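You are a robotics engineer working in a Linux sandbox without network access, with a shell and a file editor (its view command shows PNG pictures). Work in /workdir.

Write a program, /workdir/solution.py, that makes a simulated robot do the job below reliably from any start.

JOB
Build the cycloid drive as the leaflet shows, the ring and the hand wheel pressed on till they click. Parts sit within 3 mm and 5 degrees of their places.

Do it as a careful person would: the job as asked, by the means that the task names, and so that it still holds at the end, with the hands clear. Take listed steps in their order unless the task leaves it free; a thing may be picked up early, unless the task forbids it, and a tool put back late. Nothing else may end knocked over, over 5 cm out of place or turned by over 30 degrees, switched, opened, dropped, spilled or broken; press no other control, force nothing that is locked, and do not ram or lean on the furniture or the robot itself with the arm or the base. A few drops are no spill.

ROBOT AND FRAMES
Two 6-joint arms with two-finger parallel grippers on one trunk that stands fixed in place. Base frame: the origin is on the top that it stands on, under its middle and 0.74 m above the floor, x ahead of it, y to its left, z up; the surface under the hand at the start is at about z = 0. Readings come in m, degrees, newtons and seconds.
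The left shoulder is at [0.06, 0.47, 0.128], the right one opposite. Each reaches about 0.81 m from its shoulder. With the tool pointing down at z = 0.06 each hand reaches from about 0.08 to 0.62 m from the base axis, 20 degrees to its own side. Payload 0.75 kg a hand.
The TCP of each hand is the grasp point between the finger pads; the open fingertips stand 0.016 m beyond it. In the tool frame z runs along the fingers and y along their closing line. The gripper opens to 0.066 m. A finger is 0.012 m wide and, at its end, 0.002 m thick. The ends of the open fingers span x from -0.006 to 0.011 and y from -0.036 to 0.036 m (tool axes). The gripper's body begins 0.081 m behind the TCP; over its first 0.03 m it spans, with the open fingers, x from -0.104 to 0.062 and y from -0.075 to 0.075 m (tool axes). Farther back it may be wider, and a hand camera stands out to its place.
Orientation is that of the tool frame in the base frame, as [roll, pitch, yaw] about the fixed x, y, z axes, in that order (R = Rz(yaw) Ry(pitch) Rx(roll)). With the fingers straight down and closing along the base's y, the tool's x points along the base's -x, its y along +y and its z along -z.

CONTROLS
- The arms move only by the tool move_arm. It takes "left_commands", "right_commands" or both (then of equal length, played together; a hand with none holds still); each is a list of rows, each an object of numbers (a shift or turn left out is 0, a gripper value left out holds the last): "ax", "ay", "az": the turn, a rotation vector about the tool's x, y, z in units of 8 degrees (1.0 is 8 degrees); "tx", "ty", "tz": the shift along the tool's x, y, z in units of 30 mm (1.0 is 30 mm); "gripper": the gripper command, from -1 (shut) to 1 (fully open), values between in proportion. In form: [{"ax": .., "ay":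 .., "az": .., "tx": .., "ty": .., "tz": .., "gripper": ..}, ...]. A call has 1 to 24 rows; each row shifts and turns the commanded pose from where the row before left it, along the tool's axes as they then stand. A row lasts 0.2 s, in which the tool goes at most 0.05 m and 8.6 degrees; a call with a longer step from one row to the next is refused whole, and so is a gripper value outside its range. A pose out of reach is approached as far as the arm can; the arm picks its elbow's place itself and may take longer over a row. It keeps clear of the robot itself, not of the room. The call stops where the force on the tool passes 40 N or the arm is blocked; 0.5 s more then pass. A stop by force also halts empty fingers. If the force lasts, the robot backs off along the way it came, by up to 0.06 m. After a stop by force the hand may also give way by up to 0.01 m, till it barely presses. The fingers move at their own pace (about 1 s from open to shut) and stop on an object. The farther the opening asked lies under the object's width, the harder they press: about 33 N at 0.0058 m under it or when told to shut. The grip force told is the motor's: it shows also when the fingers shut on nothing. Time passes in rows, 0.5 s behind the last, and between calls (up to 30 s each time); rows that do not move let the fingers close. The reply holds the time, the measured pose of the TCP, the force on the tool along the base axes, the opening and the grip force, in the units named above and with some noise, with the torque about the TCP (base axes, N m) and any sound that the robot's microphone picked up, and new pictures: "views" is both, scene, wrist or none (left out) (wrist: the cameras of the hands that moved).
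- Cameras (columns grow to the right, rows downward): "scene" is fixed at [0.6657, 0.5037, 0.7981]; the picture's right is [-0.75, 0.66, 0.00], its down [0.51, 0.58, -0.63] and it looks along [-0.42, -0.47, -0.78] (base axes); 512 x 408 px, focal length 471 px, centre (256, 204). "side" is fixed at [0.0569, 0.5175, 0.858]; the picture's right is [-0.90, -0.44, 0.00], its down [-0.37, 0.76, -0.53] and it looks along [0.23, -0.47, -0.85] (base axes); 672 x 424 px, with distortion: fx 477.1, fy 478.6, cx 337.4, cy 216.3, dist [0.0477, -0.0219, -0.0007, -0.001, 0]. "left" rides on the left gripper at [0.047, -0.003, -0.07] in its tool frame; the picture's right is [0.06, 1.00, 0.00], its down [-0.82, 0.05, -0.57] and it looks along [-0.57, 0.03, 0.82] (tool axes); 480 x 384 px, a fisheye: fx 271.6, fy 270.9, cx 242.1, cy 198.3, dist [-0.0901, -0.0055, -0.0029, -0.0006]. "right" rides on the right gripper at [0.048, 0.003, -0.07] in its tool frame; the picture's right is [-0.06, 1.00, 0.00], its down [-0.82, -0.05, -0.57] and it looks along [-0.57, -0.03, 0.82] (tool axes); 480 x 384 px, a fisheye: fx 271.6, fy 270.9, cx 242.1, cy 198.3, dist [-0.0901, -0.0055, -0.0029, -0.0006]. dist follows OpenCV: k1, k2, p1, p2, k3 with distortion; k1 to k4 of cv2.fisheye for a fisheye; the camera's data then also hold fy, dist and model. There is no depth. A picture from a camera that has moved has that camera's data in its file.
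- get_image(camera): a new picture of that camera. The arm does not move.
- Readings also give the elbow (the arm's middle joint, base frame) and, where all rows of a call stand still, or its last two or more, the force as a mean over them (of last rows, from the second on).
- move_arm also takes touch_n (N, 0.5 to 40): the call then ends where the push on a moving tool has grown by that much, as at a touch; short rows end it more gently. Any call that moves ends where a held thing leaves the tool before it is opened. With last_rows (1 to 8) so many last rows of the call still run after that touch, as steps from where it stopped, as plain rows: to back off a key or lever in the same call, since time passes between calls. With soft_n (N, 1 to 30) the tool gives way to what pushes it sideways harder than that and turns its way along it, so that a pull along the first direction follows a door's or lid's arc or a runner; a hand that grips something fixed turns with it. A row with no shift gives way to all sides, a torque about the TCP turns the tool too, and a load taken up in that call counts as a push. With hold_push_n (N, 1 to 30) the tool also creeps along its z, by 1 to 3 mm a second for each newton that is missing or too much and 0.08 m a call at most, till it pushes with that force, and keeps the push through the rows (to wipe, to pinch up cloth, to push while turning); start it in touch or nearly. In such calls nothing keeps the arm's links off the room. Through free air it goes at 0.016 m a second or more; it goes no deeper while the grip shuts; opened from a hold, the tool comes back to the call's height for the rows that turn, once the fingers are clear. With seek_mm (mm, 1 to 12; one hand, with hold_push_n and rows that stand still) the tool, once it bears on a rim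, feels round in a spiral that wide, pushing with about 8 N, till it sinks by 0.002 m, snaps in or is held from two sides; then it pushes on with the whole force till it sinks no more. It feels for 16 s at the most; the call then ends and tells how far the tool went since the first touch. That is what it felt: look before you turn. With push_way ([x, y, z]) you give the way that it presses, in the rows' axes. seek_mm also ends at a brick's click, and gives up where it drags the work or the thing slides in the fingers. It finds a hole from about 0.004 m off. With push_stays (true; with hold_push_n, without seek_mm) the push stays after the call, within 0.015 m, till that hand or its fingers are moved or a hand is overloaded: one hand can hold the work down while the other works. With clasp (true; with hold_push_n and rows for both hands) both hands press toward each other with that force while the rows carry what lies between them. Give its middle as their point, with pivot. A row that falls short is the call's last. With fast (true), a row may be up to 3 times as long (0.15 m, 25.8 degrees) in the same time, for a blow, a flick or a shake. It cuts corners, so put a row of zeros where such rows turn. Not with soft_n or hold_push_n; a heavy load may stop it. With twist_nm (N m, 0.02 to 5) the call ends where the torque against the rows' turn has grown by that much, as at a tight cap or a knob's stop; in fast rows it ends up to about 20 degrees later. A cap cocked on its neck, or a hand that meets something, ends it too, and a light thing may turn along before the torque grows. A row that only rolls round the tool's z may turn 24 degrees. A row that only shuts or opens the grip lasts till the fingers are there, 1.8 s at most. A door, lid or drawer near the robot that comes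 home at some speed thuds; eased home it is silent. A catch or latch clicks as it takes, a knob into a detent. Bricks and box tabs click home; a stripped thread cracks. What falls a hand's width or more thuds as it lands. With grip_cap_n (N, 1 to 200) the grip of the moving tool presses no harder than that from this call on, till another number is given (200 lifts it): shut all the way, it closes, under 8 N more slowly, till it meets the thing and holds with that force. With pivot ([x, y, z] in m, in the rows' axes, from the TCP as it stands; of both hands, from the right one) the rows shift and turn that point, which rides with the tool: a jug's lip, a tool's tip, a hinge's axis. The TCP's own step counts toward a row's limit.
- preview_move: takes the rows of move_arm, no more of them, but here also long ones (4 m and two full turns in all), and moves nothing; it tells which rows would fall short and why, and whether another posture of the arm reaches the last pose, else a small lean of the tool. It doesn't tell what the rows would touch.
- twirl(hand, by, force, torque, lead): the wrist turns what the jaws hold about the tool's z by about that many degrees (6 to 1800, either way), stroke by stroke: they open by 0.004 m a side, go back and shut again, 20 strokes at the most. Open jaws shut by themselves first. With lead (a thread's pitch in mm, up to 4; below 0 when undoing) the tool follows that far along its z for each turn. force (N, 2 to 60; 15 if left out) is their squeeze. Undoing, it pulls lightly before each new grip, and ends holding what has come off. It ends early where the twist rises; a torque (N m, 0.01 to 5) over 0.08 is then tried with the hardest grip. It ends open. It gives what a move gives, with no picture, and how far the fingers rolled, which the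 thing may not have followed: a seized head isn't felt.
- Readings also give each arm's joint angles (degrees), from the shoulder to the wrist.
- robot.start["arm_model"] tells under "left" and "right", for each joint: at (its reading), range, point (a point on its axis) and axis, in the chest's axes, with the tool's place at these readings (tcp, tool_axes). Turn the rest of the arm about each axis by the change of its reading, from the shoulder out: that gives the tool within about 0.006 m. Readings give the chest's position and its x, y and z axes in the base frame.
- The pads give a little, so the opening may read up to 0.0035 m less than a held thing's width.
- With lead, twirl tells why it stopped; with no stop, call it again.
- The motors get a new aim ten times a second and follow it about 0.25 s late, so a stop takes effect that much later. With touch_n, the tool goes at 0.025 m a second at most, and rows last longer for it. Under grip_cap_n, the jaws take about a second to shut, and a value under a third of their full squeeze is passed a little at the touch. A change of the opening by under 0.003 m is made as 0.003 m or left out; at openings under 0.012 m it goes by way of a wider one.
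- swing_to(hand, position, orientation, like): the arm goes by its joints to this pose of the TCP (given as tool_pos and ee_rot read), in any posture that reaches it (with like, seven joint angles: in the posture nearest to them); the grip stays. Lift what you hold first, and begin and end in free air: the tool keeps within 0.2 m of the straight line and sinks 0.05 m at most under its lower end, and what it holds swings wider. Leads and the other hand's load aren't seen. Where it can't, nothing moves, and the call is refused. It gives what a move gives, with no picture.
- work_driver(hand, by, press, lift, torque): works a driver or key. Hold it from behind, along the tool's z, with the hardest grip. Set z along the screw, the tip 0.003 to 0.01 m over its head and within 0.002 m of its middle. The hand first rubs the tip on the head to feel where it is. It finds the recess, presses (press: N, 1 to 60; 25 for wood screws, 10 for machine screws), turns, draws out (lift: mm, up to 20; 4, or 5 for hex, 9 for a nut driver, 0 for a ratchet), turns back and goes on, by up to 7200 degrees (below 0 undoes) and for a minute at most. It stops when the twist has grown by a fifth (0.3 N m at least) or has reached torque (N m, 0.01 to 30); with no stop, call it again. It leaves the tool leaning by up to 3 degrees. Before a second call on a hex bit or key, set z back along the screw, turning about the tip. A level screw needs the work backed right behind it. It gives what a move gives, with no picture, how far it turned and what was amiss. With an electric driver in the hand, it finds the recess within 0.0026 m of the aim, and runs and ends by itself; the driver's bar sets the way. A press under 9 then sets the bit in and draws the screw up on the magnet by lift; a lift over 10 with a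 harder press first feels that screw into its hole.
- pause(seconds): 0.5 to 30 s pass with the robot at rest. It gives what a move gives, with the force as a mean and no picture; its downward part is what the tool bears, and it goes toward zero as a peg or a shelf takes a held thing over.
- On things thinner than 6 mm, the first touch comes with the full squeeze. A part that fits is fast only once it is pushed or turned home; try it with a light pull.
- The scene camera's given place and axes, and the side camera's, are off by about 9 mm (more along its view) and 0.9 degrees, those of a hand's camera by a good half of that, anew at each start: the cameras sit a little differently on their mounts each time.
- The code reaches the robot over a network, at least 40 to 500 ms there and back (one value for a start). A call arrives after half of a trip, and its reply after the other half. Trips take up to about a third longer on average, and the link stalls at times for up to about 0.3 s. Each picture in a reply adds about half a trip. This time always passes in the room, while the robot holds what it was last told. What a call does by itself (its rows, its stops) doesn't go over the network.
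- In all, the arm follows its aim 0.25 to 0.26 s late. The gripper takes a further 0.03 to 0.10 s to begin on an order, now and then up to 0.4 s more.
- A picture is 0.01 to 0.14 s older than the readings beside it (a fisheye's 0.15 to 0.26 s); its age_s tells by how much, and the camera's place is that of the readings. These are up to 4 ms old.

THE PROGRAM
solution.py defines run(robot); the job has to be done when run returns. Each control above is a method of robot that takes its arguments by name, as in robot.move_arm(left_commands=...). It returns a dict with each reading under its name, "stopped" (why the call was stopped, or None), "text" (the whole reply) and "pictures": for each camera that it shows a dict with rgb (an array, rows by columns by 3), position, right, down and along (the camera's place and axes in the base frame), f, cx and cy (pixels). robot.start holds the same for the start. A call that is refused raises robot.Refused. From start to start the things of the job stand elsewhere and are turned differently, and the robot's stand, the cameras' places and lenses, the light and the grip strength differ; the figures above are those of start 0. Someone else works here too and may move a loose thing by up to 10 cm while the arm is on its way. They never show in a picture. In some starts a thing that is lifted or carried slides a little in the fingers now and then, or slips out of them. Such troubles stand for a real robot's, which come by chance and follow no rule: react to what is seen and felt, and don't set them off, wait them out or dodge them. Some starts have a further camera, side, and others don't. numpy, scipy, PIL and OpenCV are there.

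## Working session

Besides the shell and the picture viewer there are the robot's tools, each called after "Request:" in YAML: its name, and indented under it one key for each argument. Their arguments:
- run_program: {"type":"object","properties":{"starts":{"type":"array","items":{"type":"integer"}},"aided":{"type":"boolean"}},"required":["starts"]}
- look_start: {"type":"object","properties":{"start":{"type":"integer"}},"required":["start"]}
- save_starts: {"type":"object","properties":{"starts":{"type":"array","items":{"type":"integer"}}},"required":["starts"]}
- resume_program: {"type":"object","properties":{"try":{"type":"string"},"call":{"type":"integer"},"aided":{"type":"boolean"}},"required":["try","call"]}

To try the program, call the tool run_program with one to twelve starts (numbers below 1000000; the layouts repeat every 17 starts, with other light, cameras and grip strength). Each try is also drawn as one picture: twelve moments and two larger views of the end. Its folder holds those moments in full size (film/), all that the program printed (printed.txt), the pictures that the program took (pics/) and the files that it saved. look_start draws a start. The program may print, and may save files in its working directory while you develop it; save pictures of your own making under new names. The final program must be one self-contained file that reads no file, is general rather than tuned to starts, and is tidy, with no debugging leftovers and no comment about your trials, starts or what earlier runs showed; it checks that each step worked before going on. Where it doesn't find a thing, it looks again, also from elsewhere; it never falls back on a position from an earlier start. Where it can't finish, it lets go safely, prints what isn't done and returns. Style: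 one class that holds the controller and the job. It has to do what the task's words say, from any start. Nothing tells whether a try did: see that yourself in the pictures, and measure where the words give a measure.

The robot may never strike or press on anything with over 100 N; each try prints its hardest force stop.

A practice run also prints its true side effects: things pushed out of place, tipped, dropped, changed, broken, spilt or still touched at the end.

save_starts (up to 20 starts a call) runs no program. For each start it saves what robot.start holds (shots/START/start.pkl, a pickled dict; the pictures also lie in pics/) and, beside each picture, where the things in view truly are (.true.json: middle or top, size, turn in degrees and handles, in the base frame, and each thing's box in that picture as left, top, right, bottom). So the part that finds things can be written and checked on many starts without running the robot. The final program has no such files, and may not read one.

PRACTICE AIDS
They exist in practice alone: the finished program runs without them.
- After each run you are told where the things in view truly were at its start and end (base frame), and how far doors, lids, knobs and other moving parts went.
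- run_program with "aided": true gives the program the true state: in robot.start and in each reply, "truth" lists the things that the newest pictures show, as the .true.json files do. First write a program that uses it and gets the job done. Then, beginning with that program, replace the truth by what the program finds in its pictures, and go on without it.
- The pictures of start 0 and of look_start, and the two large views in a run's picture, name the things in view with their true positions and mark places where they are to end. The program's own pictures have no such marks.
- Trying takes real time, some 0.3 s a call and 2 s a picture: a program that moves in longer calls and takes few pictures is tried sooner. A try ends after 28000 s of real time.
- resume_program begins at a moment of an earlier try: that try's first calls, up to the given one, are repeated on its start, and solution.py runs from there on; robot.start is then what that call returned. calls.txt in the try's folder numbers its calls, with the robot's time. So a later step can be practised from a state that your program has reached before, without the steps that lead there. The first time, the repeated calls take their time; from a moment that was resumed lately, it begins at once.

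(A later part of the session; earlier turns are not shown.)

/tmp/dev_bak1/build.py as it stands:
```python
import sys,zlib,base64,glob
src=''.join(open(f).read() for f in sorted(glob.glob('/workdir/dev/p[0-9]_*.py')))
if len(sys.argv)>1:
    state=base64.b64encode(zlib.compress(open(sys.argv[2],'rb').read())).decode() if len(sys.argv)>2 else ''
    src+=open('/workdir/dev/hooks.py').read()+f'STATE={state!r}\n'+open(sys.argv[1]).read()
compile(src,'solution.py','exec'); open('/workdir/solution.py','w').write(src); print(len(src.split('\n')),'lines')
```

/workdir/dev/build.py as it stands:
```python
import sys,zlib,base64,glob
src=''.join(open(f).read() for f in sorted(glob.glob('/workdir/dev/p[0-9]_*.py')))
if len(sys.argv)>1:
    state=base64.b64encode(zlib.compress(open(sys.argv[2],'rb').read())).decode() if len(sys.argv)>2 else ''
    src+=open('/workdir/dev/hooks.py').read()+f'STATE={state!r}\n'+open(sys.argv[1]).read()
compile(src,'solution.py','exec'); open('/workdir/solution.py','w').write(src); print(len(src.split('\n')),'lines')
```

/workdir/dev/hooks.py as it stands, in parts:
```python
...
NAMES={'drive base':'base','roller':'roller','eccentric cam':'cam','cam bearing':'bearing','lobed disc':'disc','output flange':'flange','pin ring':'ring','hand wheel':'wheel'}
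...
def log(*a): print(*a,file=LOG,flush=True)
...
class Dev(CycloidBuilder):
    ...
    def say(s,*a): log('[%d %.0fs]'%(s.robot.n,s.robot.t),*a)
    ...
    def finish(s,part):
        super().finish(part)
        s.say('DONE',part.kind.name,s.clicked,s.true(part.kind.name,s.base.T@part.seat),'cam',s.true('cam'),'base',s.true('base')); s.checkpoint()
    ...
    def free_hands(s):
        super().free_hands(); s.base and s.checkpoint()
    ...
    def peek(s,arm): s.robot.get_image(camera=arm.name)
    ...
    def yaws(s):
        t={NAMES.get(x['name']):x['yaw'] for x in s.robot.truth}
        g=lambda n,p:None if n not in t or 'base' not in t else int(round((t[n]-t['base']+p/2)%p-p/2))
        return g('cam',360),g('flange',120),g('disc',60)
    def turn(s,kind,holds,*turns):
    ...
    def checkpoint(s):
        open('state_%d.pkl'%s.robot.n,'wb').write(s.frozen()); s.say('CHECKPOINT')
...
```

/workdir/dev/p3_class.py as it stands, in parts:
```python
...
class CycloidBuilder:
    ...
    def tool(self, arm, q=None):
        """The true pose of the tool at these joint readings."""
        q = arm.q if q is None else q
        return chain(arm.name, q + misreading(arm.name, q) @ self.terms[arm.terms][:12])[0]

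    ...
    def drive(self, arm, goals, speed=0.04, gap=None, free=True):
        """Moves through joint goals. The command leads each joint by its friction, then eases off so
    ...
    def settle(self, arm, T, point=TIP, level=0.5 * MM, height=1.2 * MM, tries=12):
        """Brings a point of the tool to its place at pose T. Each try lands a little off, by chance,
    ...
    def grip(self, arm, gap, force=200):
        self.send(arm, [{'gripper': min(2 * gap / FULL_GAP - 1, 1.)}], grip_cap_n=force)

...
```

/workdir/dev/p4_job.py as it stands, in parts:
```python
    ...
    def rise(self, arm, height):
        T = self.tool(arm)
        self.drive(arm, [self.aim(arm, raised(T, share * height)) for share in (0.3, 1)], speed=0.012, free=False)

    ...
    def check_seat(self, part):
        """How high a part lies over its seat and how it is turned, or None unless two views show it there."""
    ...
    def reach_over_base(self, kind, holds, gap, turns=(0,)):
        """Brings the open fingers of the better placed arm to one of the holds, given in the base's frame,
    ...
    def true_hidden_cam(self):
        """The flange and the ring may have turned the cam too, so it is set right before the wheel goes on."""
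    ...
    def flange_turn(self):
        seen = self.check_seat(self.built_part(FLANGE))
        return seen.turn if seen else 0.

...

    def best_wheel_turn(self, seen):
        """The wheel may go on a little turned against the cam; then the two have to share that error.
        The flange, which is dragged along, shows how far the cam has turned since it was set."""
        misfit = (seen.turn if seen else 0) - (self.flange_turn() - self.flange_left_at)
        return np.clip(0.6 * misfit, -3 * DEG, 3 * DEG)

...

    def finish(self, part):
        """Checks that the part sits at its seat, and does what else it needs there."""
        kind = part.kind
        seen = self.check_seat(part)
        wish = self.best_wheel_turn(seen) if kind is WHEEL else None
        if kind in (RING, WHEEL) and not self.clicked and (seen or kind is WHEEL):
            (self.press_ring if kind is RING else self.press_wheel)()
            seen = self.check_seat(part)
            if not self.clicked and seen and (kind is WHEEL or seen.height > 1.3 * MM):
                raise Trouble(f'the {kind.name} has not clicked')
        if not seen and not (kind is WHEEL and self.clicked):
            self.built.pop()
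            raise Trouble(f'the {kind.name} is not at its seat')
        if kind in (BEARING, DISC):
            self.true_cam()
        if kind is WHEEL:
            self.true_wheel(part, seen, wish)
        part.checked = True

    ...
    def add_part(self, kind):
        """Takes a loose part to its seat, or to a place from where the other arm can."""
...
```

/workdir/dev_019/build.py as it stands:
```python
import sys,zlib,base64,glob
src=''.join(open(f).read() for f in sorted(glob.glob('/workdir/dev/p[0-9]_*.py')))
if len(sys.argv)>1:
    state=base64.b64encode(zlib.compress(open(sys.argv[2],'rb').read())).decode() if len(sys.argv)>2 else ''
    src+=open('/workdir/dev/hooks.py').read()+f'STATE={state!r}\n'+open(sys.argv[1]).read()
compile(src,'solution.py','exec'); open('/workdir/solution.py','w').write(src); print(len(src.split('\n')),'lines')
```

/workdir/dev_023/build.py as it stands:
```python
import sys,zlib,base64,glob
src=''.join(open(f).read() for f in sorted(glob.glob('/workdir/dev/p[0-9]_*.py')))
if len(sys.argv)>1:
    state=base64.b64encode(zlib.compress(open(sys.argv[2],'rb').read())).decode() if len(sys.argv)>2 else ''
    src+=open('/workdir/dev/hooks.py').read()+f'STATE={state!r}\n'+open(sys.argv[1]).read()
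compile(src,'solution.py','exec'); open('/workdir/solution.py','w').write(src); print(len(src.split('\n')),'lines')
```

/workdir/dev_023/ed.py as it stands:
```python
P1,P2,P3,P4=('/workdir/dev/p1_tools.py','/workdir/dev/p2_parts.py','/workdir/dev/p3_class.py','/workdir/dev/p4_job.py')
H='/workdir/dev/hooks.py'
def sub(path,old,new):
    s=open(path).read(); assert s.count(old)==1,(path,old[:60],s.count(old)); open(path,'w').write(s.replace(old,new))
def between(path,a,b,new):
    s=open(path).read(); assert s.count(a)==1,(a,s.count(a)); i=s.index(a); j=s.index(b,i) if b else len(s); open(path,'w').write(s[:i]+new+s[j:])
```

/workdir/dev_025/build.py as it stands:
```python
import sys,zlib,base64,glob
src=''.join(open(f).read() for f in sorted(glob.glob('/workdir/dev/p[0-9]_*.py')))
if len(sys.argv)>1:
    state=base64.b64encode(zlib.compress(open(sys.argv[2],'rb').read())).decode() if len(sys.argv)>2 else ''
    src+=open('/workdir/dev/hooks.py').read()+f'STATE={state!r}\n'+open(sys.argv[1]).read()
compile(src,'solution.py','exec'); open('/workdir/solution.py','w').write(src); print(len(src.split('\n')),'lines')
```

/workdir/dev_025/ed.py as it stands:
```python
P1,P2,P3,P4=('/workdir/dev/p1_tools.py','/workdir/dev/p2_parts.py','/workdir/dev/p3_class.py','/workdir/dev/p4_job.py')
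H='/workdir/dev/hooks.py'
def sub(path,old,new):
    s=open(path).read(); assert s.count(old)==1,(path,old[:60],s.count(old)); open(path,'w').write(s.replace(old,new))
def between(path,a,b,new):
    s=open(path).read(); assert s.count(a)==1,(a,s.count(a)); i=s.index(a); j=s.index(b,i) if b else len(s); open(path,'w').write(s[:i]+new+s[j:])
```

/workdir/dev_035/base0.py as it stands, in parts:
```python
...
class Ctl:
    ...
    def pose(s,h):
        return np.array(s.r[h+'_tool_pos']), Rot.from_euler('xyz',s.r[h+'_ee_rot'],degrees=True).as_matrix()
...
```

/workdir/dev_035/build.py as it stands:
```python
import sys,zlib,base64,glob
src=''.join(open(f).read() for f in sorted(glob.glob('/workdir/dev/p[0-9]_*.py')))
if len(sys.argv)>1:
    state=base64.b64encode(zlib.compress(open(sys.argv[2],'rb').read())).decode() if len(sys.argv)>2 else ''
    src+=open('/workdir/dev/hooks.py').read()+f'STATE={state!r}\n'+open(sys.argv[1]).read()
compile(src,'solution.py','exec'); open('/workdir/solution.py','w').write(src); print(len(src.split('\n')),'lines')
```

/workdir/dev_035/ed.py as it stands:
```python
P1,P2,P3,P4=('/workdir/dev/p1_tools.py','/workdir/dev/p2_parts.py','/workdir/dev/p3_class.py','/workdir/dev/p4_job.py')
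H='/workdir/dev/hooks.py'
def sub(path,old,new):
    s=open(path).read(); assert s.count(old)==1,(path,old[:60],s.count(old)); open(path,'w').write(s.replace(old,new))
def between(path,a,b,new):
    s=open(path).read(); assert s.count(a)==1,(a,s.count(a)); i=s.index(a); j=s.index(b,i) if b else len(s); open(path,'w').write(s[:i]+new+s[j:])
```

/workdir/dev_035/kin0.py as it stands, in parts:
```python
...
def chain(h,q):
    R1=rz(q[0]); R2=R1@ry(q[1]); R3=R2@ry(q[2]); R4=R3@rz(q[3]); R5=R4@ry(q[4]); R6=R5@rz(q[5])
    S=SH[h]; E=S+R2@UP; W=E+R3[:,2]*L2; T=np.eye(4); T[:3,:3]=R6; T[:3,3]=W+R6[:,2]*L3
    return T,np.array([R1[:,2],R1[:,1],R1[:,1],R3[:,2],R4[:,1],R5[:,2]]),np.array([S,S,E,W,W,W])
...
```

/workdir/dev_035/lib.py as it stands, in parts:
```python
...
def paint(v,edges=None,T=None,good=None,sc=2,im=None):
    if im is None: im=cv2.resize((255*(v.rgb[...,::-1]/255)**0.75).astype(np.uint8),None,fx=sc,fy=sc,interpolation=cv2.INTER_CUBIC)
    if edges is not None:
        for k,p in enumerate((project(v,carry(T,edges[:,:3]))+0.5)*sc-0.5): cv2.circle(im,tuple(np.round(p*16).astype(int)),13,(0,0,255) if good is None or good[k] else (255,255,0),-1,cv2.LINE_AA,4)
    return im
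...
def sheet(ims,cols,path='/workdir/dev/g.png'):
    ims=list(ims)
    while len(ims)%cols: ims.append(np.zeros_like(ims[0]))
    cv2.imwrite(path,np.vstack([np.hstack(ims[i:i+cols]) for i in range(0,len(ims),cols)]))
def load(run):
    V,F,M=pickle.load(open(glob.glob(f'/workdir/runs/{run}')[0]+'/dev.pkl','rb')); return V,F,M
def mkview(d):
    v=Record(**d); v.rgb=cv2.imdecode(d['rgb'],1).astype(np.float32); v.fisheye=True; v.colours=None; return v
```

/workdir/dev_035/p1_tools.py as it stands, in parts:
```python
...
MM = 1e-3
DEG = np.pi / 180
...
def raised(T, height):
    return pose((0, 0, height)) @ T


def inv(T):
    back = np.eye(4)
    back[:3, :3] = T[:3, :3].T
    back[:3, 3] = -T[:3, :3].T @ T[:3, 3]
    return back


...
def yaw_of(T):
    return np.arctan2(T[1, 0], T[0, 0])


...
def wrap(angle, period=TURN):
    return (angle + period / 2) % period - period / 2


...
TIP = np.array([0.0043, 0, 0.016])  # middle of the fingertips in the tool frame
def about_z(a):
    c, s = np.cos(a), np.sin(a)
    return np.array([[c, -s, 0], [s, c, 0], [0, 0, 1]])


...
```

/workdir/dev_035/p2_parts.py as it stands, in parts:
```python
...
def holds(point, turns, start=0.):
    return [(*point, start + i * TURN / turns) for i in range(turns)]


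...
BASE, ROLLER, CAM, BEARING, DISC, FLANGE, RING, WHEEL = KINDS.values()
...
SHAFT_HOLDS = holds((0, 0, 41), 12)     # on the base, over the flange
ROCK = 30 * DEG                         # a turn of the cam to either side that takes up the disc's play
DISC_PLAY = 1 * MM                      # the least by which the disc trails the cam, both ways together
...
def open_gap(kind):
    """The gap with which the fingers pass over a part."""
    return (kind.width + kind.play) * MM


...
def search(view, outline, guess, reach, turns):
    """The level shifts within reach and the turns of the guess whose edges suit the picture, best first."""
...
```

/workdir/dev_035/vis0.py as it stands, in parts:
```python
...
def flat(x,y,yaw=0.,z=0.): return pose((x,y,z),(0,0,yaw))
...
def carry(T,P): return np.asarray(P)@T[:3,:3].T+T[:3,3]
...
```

```bash
cd /workdir; cat > dev/t39.py <<'E'
exec(open('/workdir/dev/lib.py').read())
V,F,M=load('036_start188')
for m in M:
    if 750<m[0]<778:
        A=chain(m[1],m[4])[0]; B=chain(m[1],m[3])[0]
        print(m[0],'miss q',((m[4]-m[3])/DEG).round(2),'yaw tool %.2f'%(yaw_of(A)/DEG),'xyz',(carry(A,TIP)*1e3).round(1),'F',m[7],m[8])
ims=[]
for i in (168,169,170,171):
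    v=mkview(V[i]); ims.append(paint(v,sc=1.5))
sheet(ims,2)
E
python3 dev/t39.py; ls runs/036_start188/pics | tail -44 | head -24; cat runs/036_start188/pics/836_left.json | cut -c1-600
```

```text
753 miss q [ 0.08 -0.26  0.06 -0.01 -0.1  -0.09] yaw tool -128.80 xyz [276.6 -22.9  62.4] F [0.9, -2.1, 0.4] [0.07, 0.03, 0.01]
755 miss q [ 0.01  0.02  0.24  0.07 -0.09 -0.05] yaw tool -127.90 xyz [275.5 -21.9  57.5] F [1.7, -1.7, -0.5] [-0.06, 0.01, -0.03]
756 miss q [ 0.04 -0.06 -0.45 -0.02  0.27 -0.  ] yaw tool -127.90 xyz [276.1 -23.7  61.8] F [0.6, -3.4, 1.0] [0.1, -0.01, 0.03]
757 miss q [ 0.02  0.01  0.34 -0.17 -0.38 -0.01] yaw tool -127.90 xyz [275.1 -22.8  57. ] F [1.1, -1.6, 0.0] [-0.02, 0.0, -0.03]
758 miss q [ 0.   -0.65  0.26 -0.08 -0.31  0.04] yaw tool -128.00 xyz [275.9 -24.6  55.6] F [-0.1, 1.3, -0.6] [0.1, 0.05, 0.04]
760 miss q [-0.01  0.02 -0.39 -0.17  0.05 -0.06] yaw tool -127.90 xyz [275.9 -26.3  62.8] F [0.4, -2.1, 0.3] [0.07, -0.01, 0.01]
761 miss q [-0.01  0.29 -0.2  -0.09 -0.01 -0.04] yaw tool -127.90 xyz [275.4 -23.5  59.1] F [-1.2, 2.2, -1.0] [0.0, -0.07, 0.0]
763 miss q [ 0.04 -0.04 -0.72 -0.01  0.49 -0.14] yaw tool -127.90 xyz [276.3 -24.   63.4] F [-0.7, 2.3, -0.5] [-0.04, 0.02, 0.01]
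764 miss q [-0.03  0.16 -0.24 -0.02  0.05 -0.22] yaw tool -127.90 xyz [275.4 -23.7  59.2] F [-1.1, 2.8, -1.2] [-0.09, -0.04, -0.01]
765 miss q [ 0.05  0.02 -0.23 -0.04 -0.06 -0.13] yaw tool -127.90 xyz [276.2 -23.9  60.2] F [0.4, -1.5, -0.5] [-0.01, 0.02, -0.02]
766 miss q [ 0.01  0.21 -0.74  0.09  0.43  0.02] yaw tool -128.10 xyz [276.4 -24.   60.6] F [0.0, -0.3, -0.5] [0.05, 0.1, 0.01]
767 miss q [ 0.03  0.09 -0.58  0.04  0.12  0.03] yaw tool -128.10 xyz [276.6 -24.5  60.9] F [-1.0, 2.0, -0.5] [-0.07, 0.03, 0.0]
768 miss q [-0.03 -0.25  0.01 -0.07 -0.23 -0.02] yaw tool -128.10 xyz [275.4 -24.1  61. ] F [1.6, -2.5, -0.1] [0.09, 0.01, 0.01]
769 miss q [ 0.01 -0.09 -0.06 -0.15 -0.09  0.03] yaw tool -128.10 xyz [275.2 -23.7  59.8] F [-0.9, 2.3, -1.1] [-0.04, -0.02, 0.0]
770 miss q [-0.03  0.   -0.04  0.   -0.19 -0.03] yaw tool -128.10 xyz [275.5 -23.8  60. ] F [-0.8, 1.5, -1.3] [-0.05, 0.04, 0.0]
771 miss q [ 0.02  0.13 -0.08 -0.   -0.08  0.02] yaw tool -128.10 xyz [275.8 -23.2  58.4] F [-1.2, 2.6, -1.5] [-0.08, 0.0, 0.04]
772 miss q [ 0.    0.19 -0.28 -0.03  0.03 -0.02] yaw tool -128.10 xyz [276.1 -24.7  50.4] F [-0.6, 2.7, -0.4] [-0.1, -0.02, -0.02]
774 miss q [-0.02  0.1  -0.53  0.09  0.25 -0.03] yaw tool -128.10 xyz [276.7 -25.8  52.2] F [-0.9, 3.1, -1.6] [-0.08, 0.01, -0.03]
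776 miss q [ 0.02 -0.09 -0.73 -0.08  0.1  -0.14] yaw tool -127.70 xyz [277.3 -28.8 106.8] F [0.5, -1.4, 0.7] [-0.04, 0.02, 0.03]
790_left.json
790_left.png
793_left.json
793_left.png
796_left.json
796_left.png
799_left.json
799_left.png
803_left.json
803_left.png
805_left.json
805_left.png
809_left.json
809_left.png
811_left.json
811_left.png
816_left.json
816_left.png
819_left.json
819_left.png
831_left.json
831_left.png
836_left.json
836_left.png
{"position": [0.2526, -0.065, 0.1914], "right": [-0.8258, 0.5639, -0.0067], "down": [0.453, 0.6703, 0.5879], "along": [0.336, 0.4824, -0.809], "f": 271.6, "cx": 242.1, "cy": 198.3, "fy": 270.9, "dist": [-0.0901, -0.0055, -0.0029, -0.0006], "model": "fisheye", "age_s": 0.193}
```

```bash
cd /workdir; python3 - <<'E'
import cv2,numpy as np,glob
ims=[]
for n in (805,809,811,816,819,831,836,839):
    im=cv2.imread(f'runs/036_start188/pics/{n}_left.png'); im=(255*(im/255)**0.6).astype(np.uint8)
    im=cv2.resize(im[130:384,110:370],None,fx=1.5,fy=1.5,interpolation=cv2.INTER_CUBIC); cv2.putText(im,str(n),(5,20),0,0.7,(0,0,255),2); ims.append(im)
cv2.imwrite('dev/g.png',np.vstack([np.hstack(ims[:4]),np.hstack(ims[4:])]))
E
```

```text
(no output)
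```

View /workdir/dev/g.png

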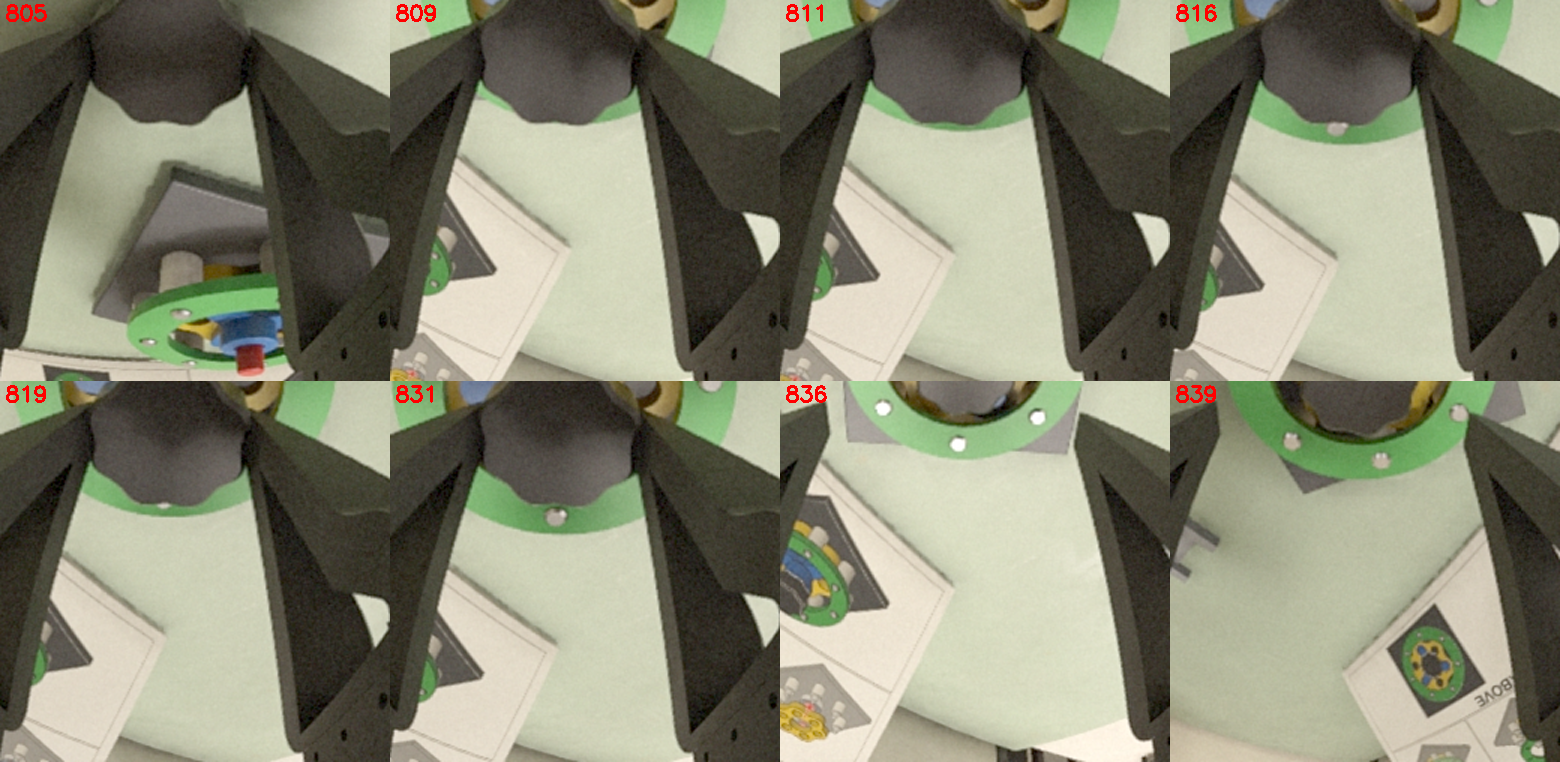

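```bash
cd /workdir; cat > dev/t40.py <<'E'
exec(open('/workdir/dev/lib.py').read())
import re
rows=[]
for run in sorted(glob.glob('runs/03[3456]_start*')):
    try: V,F,M=pickle.load(open(run+'/dev.pkl','rb'))
    except Exception: continue
    L=open(run+'/log.txt').read().split('\n')
    k=[i for i,l in enumerate(L) if 'INSPECT wheel' in l]
    if not k: continue
    low=[l for l in L[:k[0]] if 'lower wheel' in l][-1]
    n=int(re.match(r'\[(\d+)',low).group(1)); off=np.array(re.search(r': \[([^]]*)\]',low).group(1).split(),float)
    tw=np.mean([float(re.search(r'yaw (\S+)',L[i]).group(1)) for i in k[:2] if 'yaw' in L[i]])
    lean=re.search(r'lean (\S+)',[l for l in L[:k[0]] if 'PICK wheel' in l][-1]).group(1)
    i=max(j for j,m in enumerate(M) if m[0]<=n); m,m2,m3=M[i:i+3]
    T=chain(m[1],m[4])[0]; R=flat(yaw=yaw_of(T))[:3,:3]
    o=R.T@about_z(m[4][0])@off
    d=R.T@(carry(chain(m[1],m2[4])[0],TIP)-carry(T,TIP))*1e3
    rows.append((abs(tw),'%s tw %5.1f lean %s roll %4.0f off %s relax %s dyaw %.2f F %s'%(run[5:8]+run[-3:],tw,lean,wrap(yaw_of(T)-m[4][0])/DEG,o.round(1),d.round(1),wrap(yaw_of(chain(m[1],m2[4])[0])-yaw_of(T))/DEG,(R.T@m2[7]).round(1))))
for r in sorted(rows): print(r[1])
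E
python3 dev/t40.py
```

```text
036190 tw   0.1 lean 7 roll -153 off [-0.1  0.1 -5.5] relax [-0.2  0.1  0.3] dyaw 0.00 F [ 0.2  0.  -1.2]
033161 tw   0.1 lean 0 roll  160 off [-0.1 -0.6 -5.2] relax [0.1 0.  0. ] dyaw -0.10 F [-0.3 -0.6 -1.5]
035169 tw   0.2 lean 21 roll  -38 off [-0.   0.7 -7. ] relax [ 0.1 -0.   0.1] dyaw 0.00 F [ 0.8 -0.7 -1.2]
035181 tw   0.2 lean 0 roll   52 off [-0.5  0.  -7.5] relax [ 0.3 -0.3  0.1] dyaw 0.00 F [ 1.6 -1.8 -0.3]
033160 tw  -0.3 lean 21 roll  170 off [ 0.4  0.1 -5.2] relax [0.1 0.1 0.5] dyaw -0.10 F [ 1.2  1.1 -1.4]
035184 tw   0.3 lean 0 roll   37 off [ 0.4 -0.4 -4.2] relax [ 0.2 -0.   0.1] dyaw 0.00 F [ 0.6  1.  -0.1]
036186 tw   0.3 lean 21 roll  -38 off [-0.2 -0.1 -6.1] relax [0.1 0.1 0.3] dyaw 0.00 F [ 0.8  0.1 -0.6]
036187 tw   0.3 lean 0 roll  121 off [ 0.  -0.3 -4.9] relax [ 0.1 -0.   0. ] dyaw 0.00 F [-1.2 -1.6 -0.8]
036193 tw  -0.3 lean 0 roll  165 off [-0.4 -0.2 -4.4] relax [0.2 0.6 0.2] dyaw 0.10 F [ 0.4  0.9 -0.2]
034172 tw  -0.4 lean 7 roll   45 off [-0.1 -0.3 -7.4] relax [ 0.1  0.2 -1.2] dyaw 0.00 F [ 2.9 -4.1 -0.3]
034207 tw  -0.4 lean 7 roll -154 off [-0.6  0.4 -4. ] relax [-0.   0.1  0.1] dyaw -0.10 F [ 0.5 -0.6 -0.6]
036191 tw  -0.4 lean 0 roll -151 off [-0.4  0.3 -4. ] relax [ 0.4 -0.   1.1] dyaw 0.00 F [ 2.9 -1.7  0.1]
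036192 tw   0.4 lean 7 roll   62 off [-0.  -0.6 -5.8] relax [-0.  -0.   0.1] dyaw 0.00 F [-0.4  0.6 -0.4]
033164 tw  -0.5 lean 7 roll -174 off [-0.3 -0.2 -6.2] relax [-0.1  0.   0.5] dyaw 0.00 F [ 1.5  0.  -0.3]
034166 tw  -0.5 lean 0 roll -124 off [-0.2 -0.9 -5.6] relax [-0.   0.   0.6] dyaw 0.00 F [ 0.5 -1.6 -1.4]
033159 tw   0.6 lean 0 roll  167 off [ 0.1  0.2 -6.1] relax [-0.1  0.1  0.1] dyaw 0.00 F [-2.7 -1.2  0.1]
033157 tw   0.7 lean 0 roll -149 off [-0.3  0.3 -4.8] relax [-0.1  0.1  0.3] dyaw 0.00 F [ 1.3 -0.5 -1.4]
034170 tw   0.7 lean 0 roll   75 off [-0.1  0.4 -5.5] relax [ 0.3 -0.5  0.5] dyaw 0.00 F [-1.3  3.1 -0.8]
034173 tw  -0.7 lean 7 roll -155 off [ 0.3  0.1 -6.7] relax [-0.1  0.1 -0.9] dyaw 0.10 F [-3.7  0.3  0.6]
034205 tw  -0.7 lean 0 roll -108 off [ 0.2  0.5 -7.7] relax [-0.4  0.9  0.2] dyaw 0.00 F [-0.3  2.1  0.8]
036180 tw  -0.8 lean 7 roll   30 off [ 0.7 -0.2 -7.1] relax [-0.1 -0.1  0.2] dyaw 0.00 F [-0.7  0.1  0. ]
034174 tw  -0.8 lean 0 roll   75 off [-0.1  0.5 -7.3] relax [0.1 0.1 0.1] dyaw 0.00 F [ 0.2 -2.7  0. ]
035175 tw   0.8 lean 7 roll   62 off [-0.1 -0.4 -5.3] relax [-0.1 -0.4  0.8] dyaw -0.00 F [-1.1  3.4 -2.1]
035165 tw   0.8 lean 0 roll  -60 off [-0.1 -0.2 -6. ] relax [ 0.1 -0.1  0.2] dyaw 0.00 F [ 0.5  1.4 -0.5]
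034169 tw   0.9 lean 14 roll  -40 off [-0.3  0.6 -7.2] relax [ 0.5  0.2 -0.2] dyaw 0.10 F [1.5 1.6 0.7]
036189 tw   0.9 lean 7 roll   46 off [ 0.4  0.3 -3.9] relax [ 0.2 -0.2  0.4] dyaw 0.00 F [-1.1  0.7 -0.9]
033158 tw  -1.1 lean 7 roll   62 off [-0.4  0.7 -4.4] relax [ 0.  -0.5  0.7] dyaw 0.00 F [-0.8  1.5 -1.5]
035178 tw  -1.1 lean 0 roll -161 off [-0.5  0.6 -5.4] relax [-0.6  0.1 -0. ] dyaw -0.00 F [-1.2  1.   0.6]
034167 tw  -1.2 lean 0 roll   36 off [ 0.1 -0.1 -5.7] relax [ 0.1 -0.1  0.3] dyaw 0.00 F [-0.8  0.  -1.2]
033163 tw  -1.2 lean 7 roll   29 off [-0.2  0.4 -4.6] relax [-0.2 -0.2  0.5] dyaw -0.00 F [-2.4  1.  -1.3]
035179 tw  -1.4 lean 0 roll  -67 off [-0.5 -0.1 -6. ] relax [-0.  -0.1 -0. ] dyaw 0.00 F [0.4 1.3 0.7]
035176 tw  -1.4 lean 0 roll  119 off [-0.5 -0.2 -3.3] relax [ 0.1  0.1 -0.1] dyaw 0.00 F [ 0.3  0.5 -1.7]
035177 tw   1.4 lean 21 roll  171 off [ 0.1  0.7 -5.1] relax [-0.3  0.1  0.2] dyaw -0.00 F [-0.7 -0.1  0.6]
034171 tw  -1.6 lean 0 roll -110 off [-0.4  0.5 -4.7] relax [ 0.1 -0.1  0.1] dyaw 0.00 F [ 0.3  0.3 -0.6]
033162 tw  -2.0 lean 0 roll  -67 off [ 0.  -0.3 -5.9] relax [0.  0.2 0. ] dyaw 0.00 F [ 1.3  1.  -0.1]
036181 tw   2.0 lean 7 roll -173 off [ 0.7  0.1 -7.9] relax [-0.2  0.7  1.1] dyaw -0.00 F [ 2.2  0.  -0.4]
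034168 tw  -2.2 lean 0 roll   36 off [ 0.5 -0.7 -4.5] relax [-0.   0.   0.2] dyaw 0.00 F [-2.   1.4 -0.3]
036194 tw  -2.2 lean 21 roll  170 off [ 0.3 -0.2 -5. ] relax [ 0.  -0.   0.1] dyaw 0.00 F [-1.3 -0.9 -1.2]
035183 tw  -2.7 lean 0 roll -125 off [ 0.3 -0.2 -4.4] relax [-0.2 -0.4  0.5] dyaw 0.00 F [ 2.9 -1.3 -1. ]
036185 tw  -3.3 lean 0 roll   37 off [-0.6  0.6 -3.8] relax [ 0.  -0.1  0.1] dyaw 0.00 F [ 1.4 -1.3  0.1]
035180 tw  -3.8 lean 7 roll   29 off [-1.2  0.7 -6.9] relax [ 0.4 -0.4 -0.5] dyaw -0.00 F [ 4.4 -1.6  1.2]
035182 tw  -3.9 lean 0 roll -149 off [ 0.7 -0.8 -4.2] relax [-0.   0.1  0.9] dyaw 0.00 F [-0.9  0.3 -0.2]
034165 tw   4.3 lean 0 roll  -59 off [-0.5 -0.5 -7. ] relax [0.2 0.3 2.1] dyaw 0.00 F [-1.2 -2.3 -1.3]
036188 tw   8.1 lean 0 roll  -62 off [ 0.5  0.7 -5.4] relax [0.5 1.2 1.8] dyaw 0.00 F [-1.9 -2.6 -1.6]
```

```bash
cd /workdir; cat > dev/x50.py <<'E'
def experiment(d):
    def ys(arm):
        d.peek(arm)
        t={NAMES.get(x['name']):x for x in d.robot.truth}
        g=lambda n,p:None if n not in t or 'base' not in t else int(round((t[n]['yaw']-t['base']['yaw']+p/2)%p-p/2))
        z=lambda n:None if n not in t else round(t[n]['foot_top_z'][0]*1e3)
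        return dict(cam=g('cam',360),fl=g('flange',120),wh=g('wheel',45),zc=z('cam'),zw=z('wheel'))
    while len(d.built)<13:
        try: d.add_part(WHEEL)
        except Trouble: d.free_hands()
    arm=next(a for a in d.arms if not a.parked)
    y=ys(arm); d.say('X placed',y); d.checkpoint()
    for turn in (6,-6,-6,6,4,-4):
        d.turn(WHEEL,holds((0,0,47),8,(y['wh'] or 0)*DEG),turn*DEG)
        arm=next(a for a in d.arms if not a.parked); y=ys(arm); d.say('X turned',turn,y)
    for i,(ox,oy,centre) in enumerate([(0.9,0.9,0),(0.9,-0.9,0),(0.9,0.9,1),(0.9,-0.9,1),(-0.9,-0.9,0),(-0.9,0.9,0),(-0.9,-0.9,1),(-0.9,0.9,1)]):
        arm=d.reach_over_base(WHEEL,holds((0,0,46.5),8,(y['wh'] or 0)*DEG),open_gap(WHEEL))
        d.grip(arm,0); T0=raised(d.tool(arm),0.005); a=ys(arm)
        off=lambda:(carry(inv(T0),carry(d.tool(arm),TIP))-TIP)*1e3
        d.settle(arm,T0@pose((ox*MM,oy*MM,0)),TIP,0.3*MM,2*MM,3); b=ys(arm); o1=off()
        if centre: d.settle(arm,T0,TIP,0.3*MM,3*MM,3)
        else: d.drive(arm,[arm.q],free=False)
        c=ys(arm); o2=off()
        d.grip(arm,open_gap(WHEEL)); y=ys(arm); d.rise(arm,0.04)
        d.say('X rel',(ox,oy,centre),o1,o2,*[list(k.values()) for k in (a,b,c,y)])
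E
python3 dev/build.py dev/x50.py runs/036_start188/state_657.pkl
```

```text
2175 lines
```

Request:
resume_program:
  try: "036_start188"
  call: 657
  aided: true

```text
start 188: the program ran to its end; ended at 1493 s after 263 calls; force stops 0; side effects: none; picture: runs/037_start188/film.png
truly, at the start (base frame, m): drive base middle [0.278, -0.018, 0.018], turned 51.0 degrees; roller middle [0.109, -0.188, 0.009], turned 3.0 degrees; roller middle [0.347, 0.108, 0.009], turned -60.0 degrees; roller middle [0.081, -0.118, 0.009], turned -47.0 degrees; roller middle [0.257, 0.309, 0.009], turned -53.0 degrees; roller middle [0.122, 0.142, 0.009], turned -126.0 degrees; roller middle [0.04, 0.304, 0.009], turned 176.0 degrees; roller middle [-0.025, 0.327, 0.009], turned -63.0 degrees; eccentric cam middle [0.355, -0.241, 0.021], turned 163.0 degrees; cam bearing middle [0.115, 0.064, 0.005], turned -158.0 degrees; lobed disc middle [0.224, -0.196, 0.014], turned -108.0 degrees; output flange middle [-0.051, -0.3, 0.014], turned 45.0 degrees; pin ring middle [0.233, 0.194, 0.012], turned -86.0 degrees; hand wheel middle [0.147, -0.014, 0.009], turned 117.0 degrees; leaflet middle [0.488, -0.081, 0.133], turned -90.0 degrees; ring rest middle [0.233, 0.194, 0.005], turned -86.0 degrees
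truly, at the end (base frame, m): drive base middle [0.278, -0.018, 0.018], turned 51.0 degrees; roller middle [0.267, -0.062, 0.019], turned -15.0 degrees; roller middle [0.307, 0.017, 0.019], turned -73.0 degrees; roller middle [0.268, 0.026, 0.019], turned -69.0 degrees; roller middle [0.237, 0.002, 0.019], turned -83.0 degrees; roller middle [0.237, -0.037, 0.019], turned -118.0 degrees; roller middle [0.306, -0.054, 0.019], turned 78.0 degrees; roller middle [0.323, -0.019, 0.019], turned -92.0 degrees; eccentric cam middle [0.28, -0.016, 0.031], turned 38.0 degrees; cam bearing middle [0.281, -0.016, 0.015], turned 121.0 degrees; lobed disc middle [0.281, -0.016, 0.015], turned -70.0 degrees; output flange middle [0.283, -0.023, 0.025], turned 50.0 degrees; pin ring middle [0.278, -0.018, 0.031], turned -1.0 degrees; hand wheel middle [0.278, -0.018, 0.05], turned 139.0 degrees; disc rest middle [0.226, -0.193, 0.005], turned -107.0 degrees; leaflet middle [0.488, -0.081, 0.133], turned -90.0 degrees
calls 263 t 1492.5 real 459 cpu 8
```

```bash
cd /workdir; grep -E '\] X |lower wheel|CHECKP|TROUBLE|heard' runs/037_start188/log.txt | cut -c1-220
```

```text
[22 1198s]   lower wheel push 5: [ 0.59  0.05 -6.12] F [2.1, -1.5, 0.0] TRUE [280. -15.  10.] yaw 50.0 tilt 0
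[27 1204s] X placed {'cam': -1, 'fl': 0, 'wh': -1, 'zc': 10, 'zw': 41}
[27 1204s] CHECKPOINT
[42 1227s] X turned 6 {'cam': -1, 'fl': 0, 'wh': 5, 'zc': 10, 'zw': 41}
[54 1241s] X turned -6 {'cam': -1, 'fl': 0, 'wh': 0, 'zc': 10, 'zw': 41}
[67 1256s] X turned -6 {'cam': -1, 'fl': -1, 'wh': -6, 'zc': 10, 'zw': 41}
[81 1279s] X turned 6 {'cam': 0, 'fl': 0, 'wh': 0, 'zc': 10, 'zw': 41}
[99 1307s] X turned 4 {'cam': 0, 'fl': 0, 'wh': 4, 'zc': 10, 'zw': 41}
[120 1333s] X turned -4 {'cam': -2, 'fl': -1, 'wh': -1, 'zc': 10, 'zw': 41}
[139 1355s] X rel (0.9, 0.9, 0) [ 1.17  0.83 -2.13] [ 1.15  0.7  -3.63] [-2, -1, -1, 10, 41] [-5, -2, -1, 10, 48] [-6, -2, -1, 10, 49] [-6, -2, -4, 10, 41]
[156 1373s] X rel (0.9, -0.9, 0) [ 0.79 -0.84  0.41] [ 0.92 -0.71  0.12] [-5, -2, -4, 10, 42] [-7, -2, -4, 10, 46] [-7, -2, -4, 10, 47] [-7, -2, -5, 10, 41]
[173 1392s] X rel (0.9, 0.9, 1) [ 0.84  0.66 -0.32] [ 0.17 -0.13  0.48] [-7, -2, -5, 10, 41] [-9, -2, -5, 10, 46] [-9, -2, -5, 10, 46] [-9, -1, -5, 10, 41]
[193 1415s] X rel (0.9, -0.9, 1) [ 0.6  -0.33 -1.28] [ 0.28  0.   -1.68] [-9, -1, -5, 10, 41] [-10, -2, -5, 10, 47] [-10, -2, -5, 10, 48] [-10, -2, -5, 10, 41]
[209 1432s] X rel (-0.9, -0.9, 0) [0.11 0.05 0.9 ] [0.1  0.05 0.5 ] [-10, -2, -5, 10, 41] [-12, -2, -5, 10, 45] [-12, -2, -5, 10, 46] [-12, -2, -5, 10, 41]
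[229 1455s] X rel (-0.9, 0.9, 0) [ 0.01  1.33 -2.32] [-0.02  1.14 -2.73] [-11, -2, -5, 10, 41] [-14, -2, -5, 10, 49] [-14, -2, -5, 10, 49] [-13, -2, 0, 10, 41]
[248 1477s] X rel (-0.9, -0.9, 1) [-0.65 -1.07  0.09] [0.21 0.22 0.02] [-13, -2, 0, 10, 41] [-13, -2, 1, 10, 46] [-13, -2, 1, 10, 46] [-13, -2, -2, 10, 41]
[263 1492s] X rel (-0.9, 0.9, 1) [-0.89  1.24 -0.91] [ 0.05  0.19 -1.11] [-13, -2, -2, 10, 42] [-13, -2, -2, 10, 47] [-13, -1, -2, 10, 48] [-13, -1, -2, 10, 41]
```

```bash
cd /workdir; cat > /tmp/e.py <<'E'
exec(open('/workdir/dev/ed.py').read())
between(P4,'    def best_wheel_turn(self, seen):','    def finish(self, part):','''    def match_wheel(self, wheel, seen):
        """The wheel may spin a little as it is let go, but till it clicks it can be turned against the cam.
        The flange, which the cam drags along, shows how that stands. Gives the turn left between the two."""
        for tries_left in (2, 1, 0):
            misfit = (seen.turn if seen else 0) - (self.flange_turn() - self.flange_left_at)
            if abs(misfit) < 2.5 * DEG or self.clicked or not seen or not tries_left:
                return misfit
            self.turn(WHEEL, holds(WHEEL_HOLD, 8, seen.turn), -misfit)
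            seen = self.check_seat(wheel)

    def true_wheel(self, wheel, seen, misfit):
        """Turns the pressed wheel, and the cam with it, so that the two share what is left between them."""
        wish = np.clip(0.6 * misfit, -3 * DEG, 3 * DEG)
        for _ in range(3):
            if seen is None or (abs(seen.turn - wish) < 1.5 * DEG and abs(seen.turn) < 3.8 * DEG):
                return
            self.turn(WHEEL, holds(WHEEL_HOLD, 8, seen.turn), wish - seen.turn)
            seen = self.check_seat(wheel)

''')
sub(P4,"        wish = self.best_wheel_turn(seen) if kind is WHEEL else None\n","        misfit = self.match_wheel(part, seen) if kind is WHEEL else None\n")
sub(P4,"self.true_wheel(part, seen, wish)","self.true_wheel(part, seen, misfit)")
sub(P2,"ROCK = 30 * DEG ","WHEEL_HOLD = (0, 0, 47)                 # on the base\nROCK = 30 * DEG ")
sub(H,"return g('cam',360),g('flange',120),g('disc',60)","return g('cam',360),g('flange',120),g('disc',60),g('wheel',45)")
E
python3 /tmp/e.py; cat > dev/x51.py <<'E'
def experiment(d):
    d.true_hidden_cam()
    while len(d.built)<13:
        try: d.add_part(WHEEL)
        except Trouble: d.free_hands()
    d.turn(WHEEL,holds((0,0,47),8,0),9*DEG)
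    d.run()
E
python3 dev/build.py dev/x51.py runs/036_start188/state_657.pkl
```

```text
2163 lines
```

Request:
resume_program:
  try: "036_start188"
  call: 657
  aided: true

```text
start 188: the program ran to its end; ended at 1562 s after 227 calls; force stops 0; side effects: none; picture: runs/038_start188/film.png
truly, at the start (base frame, m): drive base middle [0.278, -0.018, 0.018], turned 51.0 degrees; roller middle [0.109, -0.188, 0.009], turned 3.0 degrees; roller middle [0.347, 0.108, 0.009], turned -60.0 degrees; roller middle [0.081, -0.118, 0.009], turned -47.0 degrees; roller middle [0.257, 0.309, 0.009], turned -53.0 degrees; roller middle [0.122, 0.142, 0.009], turned -126.0 degrees; roller middle [0.04, 0.304, 0.009], turned 176.0 degrees; roller middle [-0.025, 0.327, 0.009], turned -63.0 degrees; eccentric cam middle [0.355, -0.241, 0.021], turned 163.0 degrees; cam bearing middle [0.115, 0.064, 0.005], turned -158.0 degrees; lobed disc middle [0.224, -0.196, 0.014], turned -108.0 degrees; output flange middle [-0.051, -0.3, 0.014], turned 45.0 degrees; pin ring middle [0.233, 0.194, 0.012], turned -86.0 degrees; hand wheel middle [0.147, -0.014, 0.009], turned 117.0 degrees; leaflet middle [0.488, -0.081, 0.133], turned -90.0 degrees; ring rest middle [0.233, 0.194, 0.005], turned -86.0 degrees
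truly, at the end (base frame, m): drive base middle [0.278, -0.018, 0.018], turned 51.0 degrees; roller middle [0.267, -0.062, 0.019], turned -15.0 degrees; roller middle [0.307, 0.017, 0.019], turned -73.0 degrees; roller middle [0.268, 0.026, 0.019], turned -66.0 degrees; roller middle [0.237, -0.037, 0.019], turned -118.0 degrees; roller middle [0.306, -0.054, 0.019], turned 62.0 degrees; roller middle [0.323, -0.019, 0.019], turned -98.0 degrees; cam bearing middle [0.28, -0.015, 0.015], turned 122.0 degrees; lobed disc middle [0.28, -0.016, 0.015], turned -66.0 degrees; output flange middle [0.283, -0.022, 0.025], turned 54.0 degrees; pin ring middle [0.278, -0.018, 0.031], turned -1.0 degrees; hand wheel middle [0.278, -0.018, 0.049], turned 143.0 degrees; ring rest middle [0.234, 0.194, 0.005], turned -86.0 degrees; disc rest middle [0.226, -0.193, 0.005], turned -107.0 degrees; sample spool middle [0.04, 0.705, 0.026], turned 0.0 degrees; leaflet middle [0.264, 0.835, 0.083], turned -90.0 degrees
The drive is built.
calls 227 t 1562.4 real 408 cpu 13
```

```bash
cd /workdir; grep -E 'TURNED|INSPECT|lower wheel|DONE|TROUBLE|heard' runs/038_start188/log.txt | cut -c1-200
```

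```text
[16 1188s] TURNED {'kind': 'cam', 'turns': [-30.0, 30.0], 'ys': (30, 3, 0, 21), 'roll': 89.99, 'lean': 0}
[46 1240s] TURNED {'kind': 'cam', 'turns': [-60.0], 'ys': (-31, -1, 1, 21), 'roll': 89.82, 'lean': 0}
[73 1295s] TURNED {'kind': 'cam', 'turns': [60.0], 'ys': (29, 1, -1, 21), 'roll': -89.92, 'lean': 0}
[100 1347s] TURNED {'kind': 'cam', 'turns': [-60.0], 'ys': (-31, -1, 1, 21), 'roll': 89.92, 'lean': 0}
[130 1404s] TURNED {'kind': 'cam', 'turns': [34.35, 29.85], 'ys': (-1, 2, 3, 21), 'roll': -90.08, 'lean': 1}
[131 1405s] INSPECT flange [ 0.1 -0.1  0.2] yaw 2.2 tilt 0.7
[134 1412s] INSPECT flange [-0.  -0.9  0.3] yaw 2.5 tilt 0.3
[157 1448s]   lower wheel push 5: [ 0.36  0.25 -6.96] F [1.5, -1.6, 0.2] TRUE [280. -15.  10.] yaw 49.0 tilt 0
[174 1475s] TURNED {'kind': 'wheel', 'turns': [9.0], 'ys': (-1, 3, 3, 9), 'roll': -45.48, 'lean': 1}
[175 1476s] INSPECT wheel [-0.5  0.1  0. ] yaw 6.7 tilt 0.0
[178 1482s] INSPECT wheel [ 0.3 -0.3  1.1] yaw 8.5 tilt 0.4
[179 1483s] INSPECT flange [ 0.2 -0.7  0.1] yaw 2.3 tilt 0.1
[182 1486s] INSPECT flange [ 0.3 -0.7  0.2] yaw 2.2 tilt 0.1
[195 1506s] TURNED {'kind': 'wheel', 'turns': [-7.72], 'ys': (-1, 3, 3, 1), 'roll': -37.62, 'lean': 0}
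[196 1507s] INSPECT wheel [-0.2 -0.   0.7] yaw 1.0 tilt 0.0
[199 1513s] INSPECT wheel [-0.1 -0.2  0.6] yaw 1.6 tilt 0.5
[200 1514s] INSPECT flange [ 0.3 -0.9  0.2] yaw 2.6 tilt 0.1
[203 1518s] INSPECT flange [ 0.3 -0.7  0.2] yaw 2.3 tilt 0.2
  TEXT 216 heard: snap
[221 1549s] INSPECT wheel [-0.4  0.3 -0.2] yaw 2.6 tilt 0.1
[224 1555s] INSPECT wheel [-0.3  0.2  0.4] yaw 1.2 tilt 0.1
[224 1555s] DONE wheel True TRUE [278. -18.  40.] yaw 143.0 tilt 0 cam TRUE [280. -15.  10.] yaw 50.0 tilt 0 base TRUE [278. -18.   0.] yaw 51.0 tilt 0
```

```bash
cd /workdir; python3 dev/build.py; awk 'length>120{print FILENAME": "FNR}' solution.py; python3 - <<'E'
import ast,re,collections
src=open('/workdir/solution.py').read(); t=ast.parse(src)
words=collections.Counter(re.findall(r'[A-Za-z_]\w*',src))
names=set()
for n in ast.walk(t):
    if isinstance(n,(ast.FunctionDef,ast.ClassDef)): names.add(n.name)
    if isinstance(n,ast.Name) and isinstance(n.ctx,ast.Store): names.add(n.id)
    if isinstance(n,ast.Attribute) and isinstance(n.ctx,ast.Store): names.add(n.attr)
    if isinstance(n,ast.arg): names.add(n.arg)
    if isinstance(n,ast.keyword) and n.arg: names.add(n.arg)
print('once:',[n for n in names if words[n]==1])
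for f in ast.walk(t):
    if isinstance(f,ast.FunctionDef):
        st={n.id for n in ast.walk(f) if isinstance(n,ast.Name) and isinstance(n.ctx,ast.Store)}|{a.arg for a in f.args.args}
        ld={n.id for n in ast.walk(f) if isinstance(n,ast.Name) and isinstance(n.ctx,ast.Load)}
        if st-ld-{'_'}: print(f.name,'unused',st-ld-{'_'})
E
grep -n -i -E 'open\(|truth|trial|start [0-9]|debug|todo|pickle|earlier run' solution.py; grep -n 'print(' solution.py; sed -n '/def hidden_cam_turn/,/parts that fell/p' solution.py
```

```text
2016 lines
once: ['indexing', '__init__', 'orientation', 'borderType', 'grip_cap_n', 'borderMode']
is_red unused {'light'}
is_yellow unused {'light'}
is_green unused {'light'}
is_blue unused {'light'}
is_bluish unused {'light'}
lose_track unused {'self'}
adapt_lead unused {'self'}
station unused {'self'}
gripped unused {'self'}
accept_hold unused {'self'}
holding unused {'self'}
1745:            print('The disc is not seen well enough to check the turn of the cam.')
1994:                    print(f'Trying again: {trouble}.')
2008:                print(f'The hands are not clear yet: {trouble}.')
2011:        print(f'Not done: {", ".join(undone)}.' if undone else 'The drive is built.')
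    def hidden_cam_turn(self):
        """By how much the cam was turned from its place under the flange. The disc shows it: it trails the
        cam by the same play either way, so the cam is rocked to both sides. It is left at one of them."""
        trails = {1: [], -1: []}
        for side in (1, -1, 1, -1):
            self.rock_cam(*[-side * ROCK] * (self.rocked * side >= 0), side * ROCK)
            throw = self.disc_throw()
            trails[side] += [] if throw is None else [-side * carry(flat(yaw=-self.rocked), throw)[1]]
            if all(trails.values()) and max(trails[1]) + max(trails[-1]) > DISC_PLAY:
                break
        if not all(trails.values()):
            print('The disc is not seen well enough to check the turn of the cam.')
            return 0.
        return (max(trails[-1]) - max(trails[1])) / 2 / (THROW * MM)

    def true_hidden_cam(self):
        """The flange and the ring may have turned the cam too, so it is set right before the wheel goes on."""
        for _ in range(3):
            turn = self.hidden_cam_turn()
            slight = abs(turn) < 3 * DEG
            middle = -turn * (0.7 if slight else 1)     # a slight turn is partly the measurement's own error
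            self.rock_cam(middle - np.sign(self.rocked) * FLANGE_PLAY, middle)
            self.rocked = 0.
            if slight:
                break
        self.true_flange()
        self.cam_true = True

    def flange_turn(self):
        seen = self.check_seat(self.built_part(FLANGE))
        return seen.turn if seen else 0.

    def true_flange(self):
        """Drags the flange to the middle of its play with a small turn of the cam, there and back."""
        turn = self.flange_turn()
        for _ in range(2):
            if abs(turn) > 2.5 * DEG:
                self.turn(CAM, SHAFT_HOLDS, np.sign(turn) * FLANGE_PLAY + turn, 0)
                turn = self.flange_turn()
        self.flange_left_at = turn

    def match_wheel(self, wheel, seen):
        """The wheel may spin a little as it is let go, but till it clicks it can be turned against the cam.
        The flange, which the cam drags along, shows how that stands. Gives the turn left between the two."""
        for tries_left in (2, 1, 0):
            misfit = (seen.turn if seen else 0) - (self.flange_turn() - self.flange_left_at)
            if abs(misfit) < 2.5 * DEG or self.clicked or not seen or not tries_left:
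                return misfit
            self.turn(WHEEL, holds(WHEEL_HOLD, 8, seen.turn), -misfit)
            seen = self.check_seat(wheel)

    def true_wheel(self, wheel, seen, misfit):
        """Turns the pressed wheel, and the cam with it, so that the two share what is left between them."""
        wish = np.clip(0.6 * misfit, -3 * DEG, 3 * DEG)
        for _ in range(3):
            if seen is None or (abs(seen.turn - wish) < 1.5 * DEG and abs(seen.turn) < 3.8 * DEG):
                return
            self.turn(WHEEL, holds(WHEEL_HOLD, 8, seen.turn), wish - seen.turn)
            seen = self.check_seat(wheel)

    def finish(self, part):
        """Checks that the part sits at its seat, and does what else it needs there."""
        kind = part.kind
        seen = self.check_seat(part)
        misfit = self.match_wheel(part, seen) if kind is WHEEL else None
        if kind in (RING, WHEEL) and not self.clicked and (seen or kind is WHEEL):
            (self.press_ring if kind is RING else self.press_wheel)()
            seen = self.check_seat(part)
            if not self.clicked and seen and (kind is WHEEL or seen.height > 1.3 * MM):
                raise Trouble(f'the {kind.name} has not clicked')
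        if not seen and not (kind is WHEEL and self.clicked):
            self.built.pop()
            raise Trouble(f'the {kind.name} is not at its seat')
        if kind in (BEARING, DISC):
            self.true_cam()
        if kind is WHEEL:
            self.true_wheel(part, seen, misfit)
        part.checked = True

    # ------------------------------------------------------------ parts that fell
```

```bash
cd /workdir; mkdir -p dev_039; cp dev/*.py dev_039/; cp solution.py dev_039/solution_clean.py; md5sum solution.py
```

```text
aed8189aae579b417190ea60610adf08  solution.py
```

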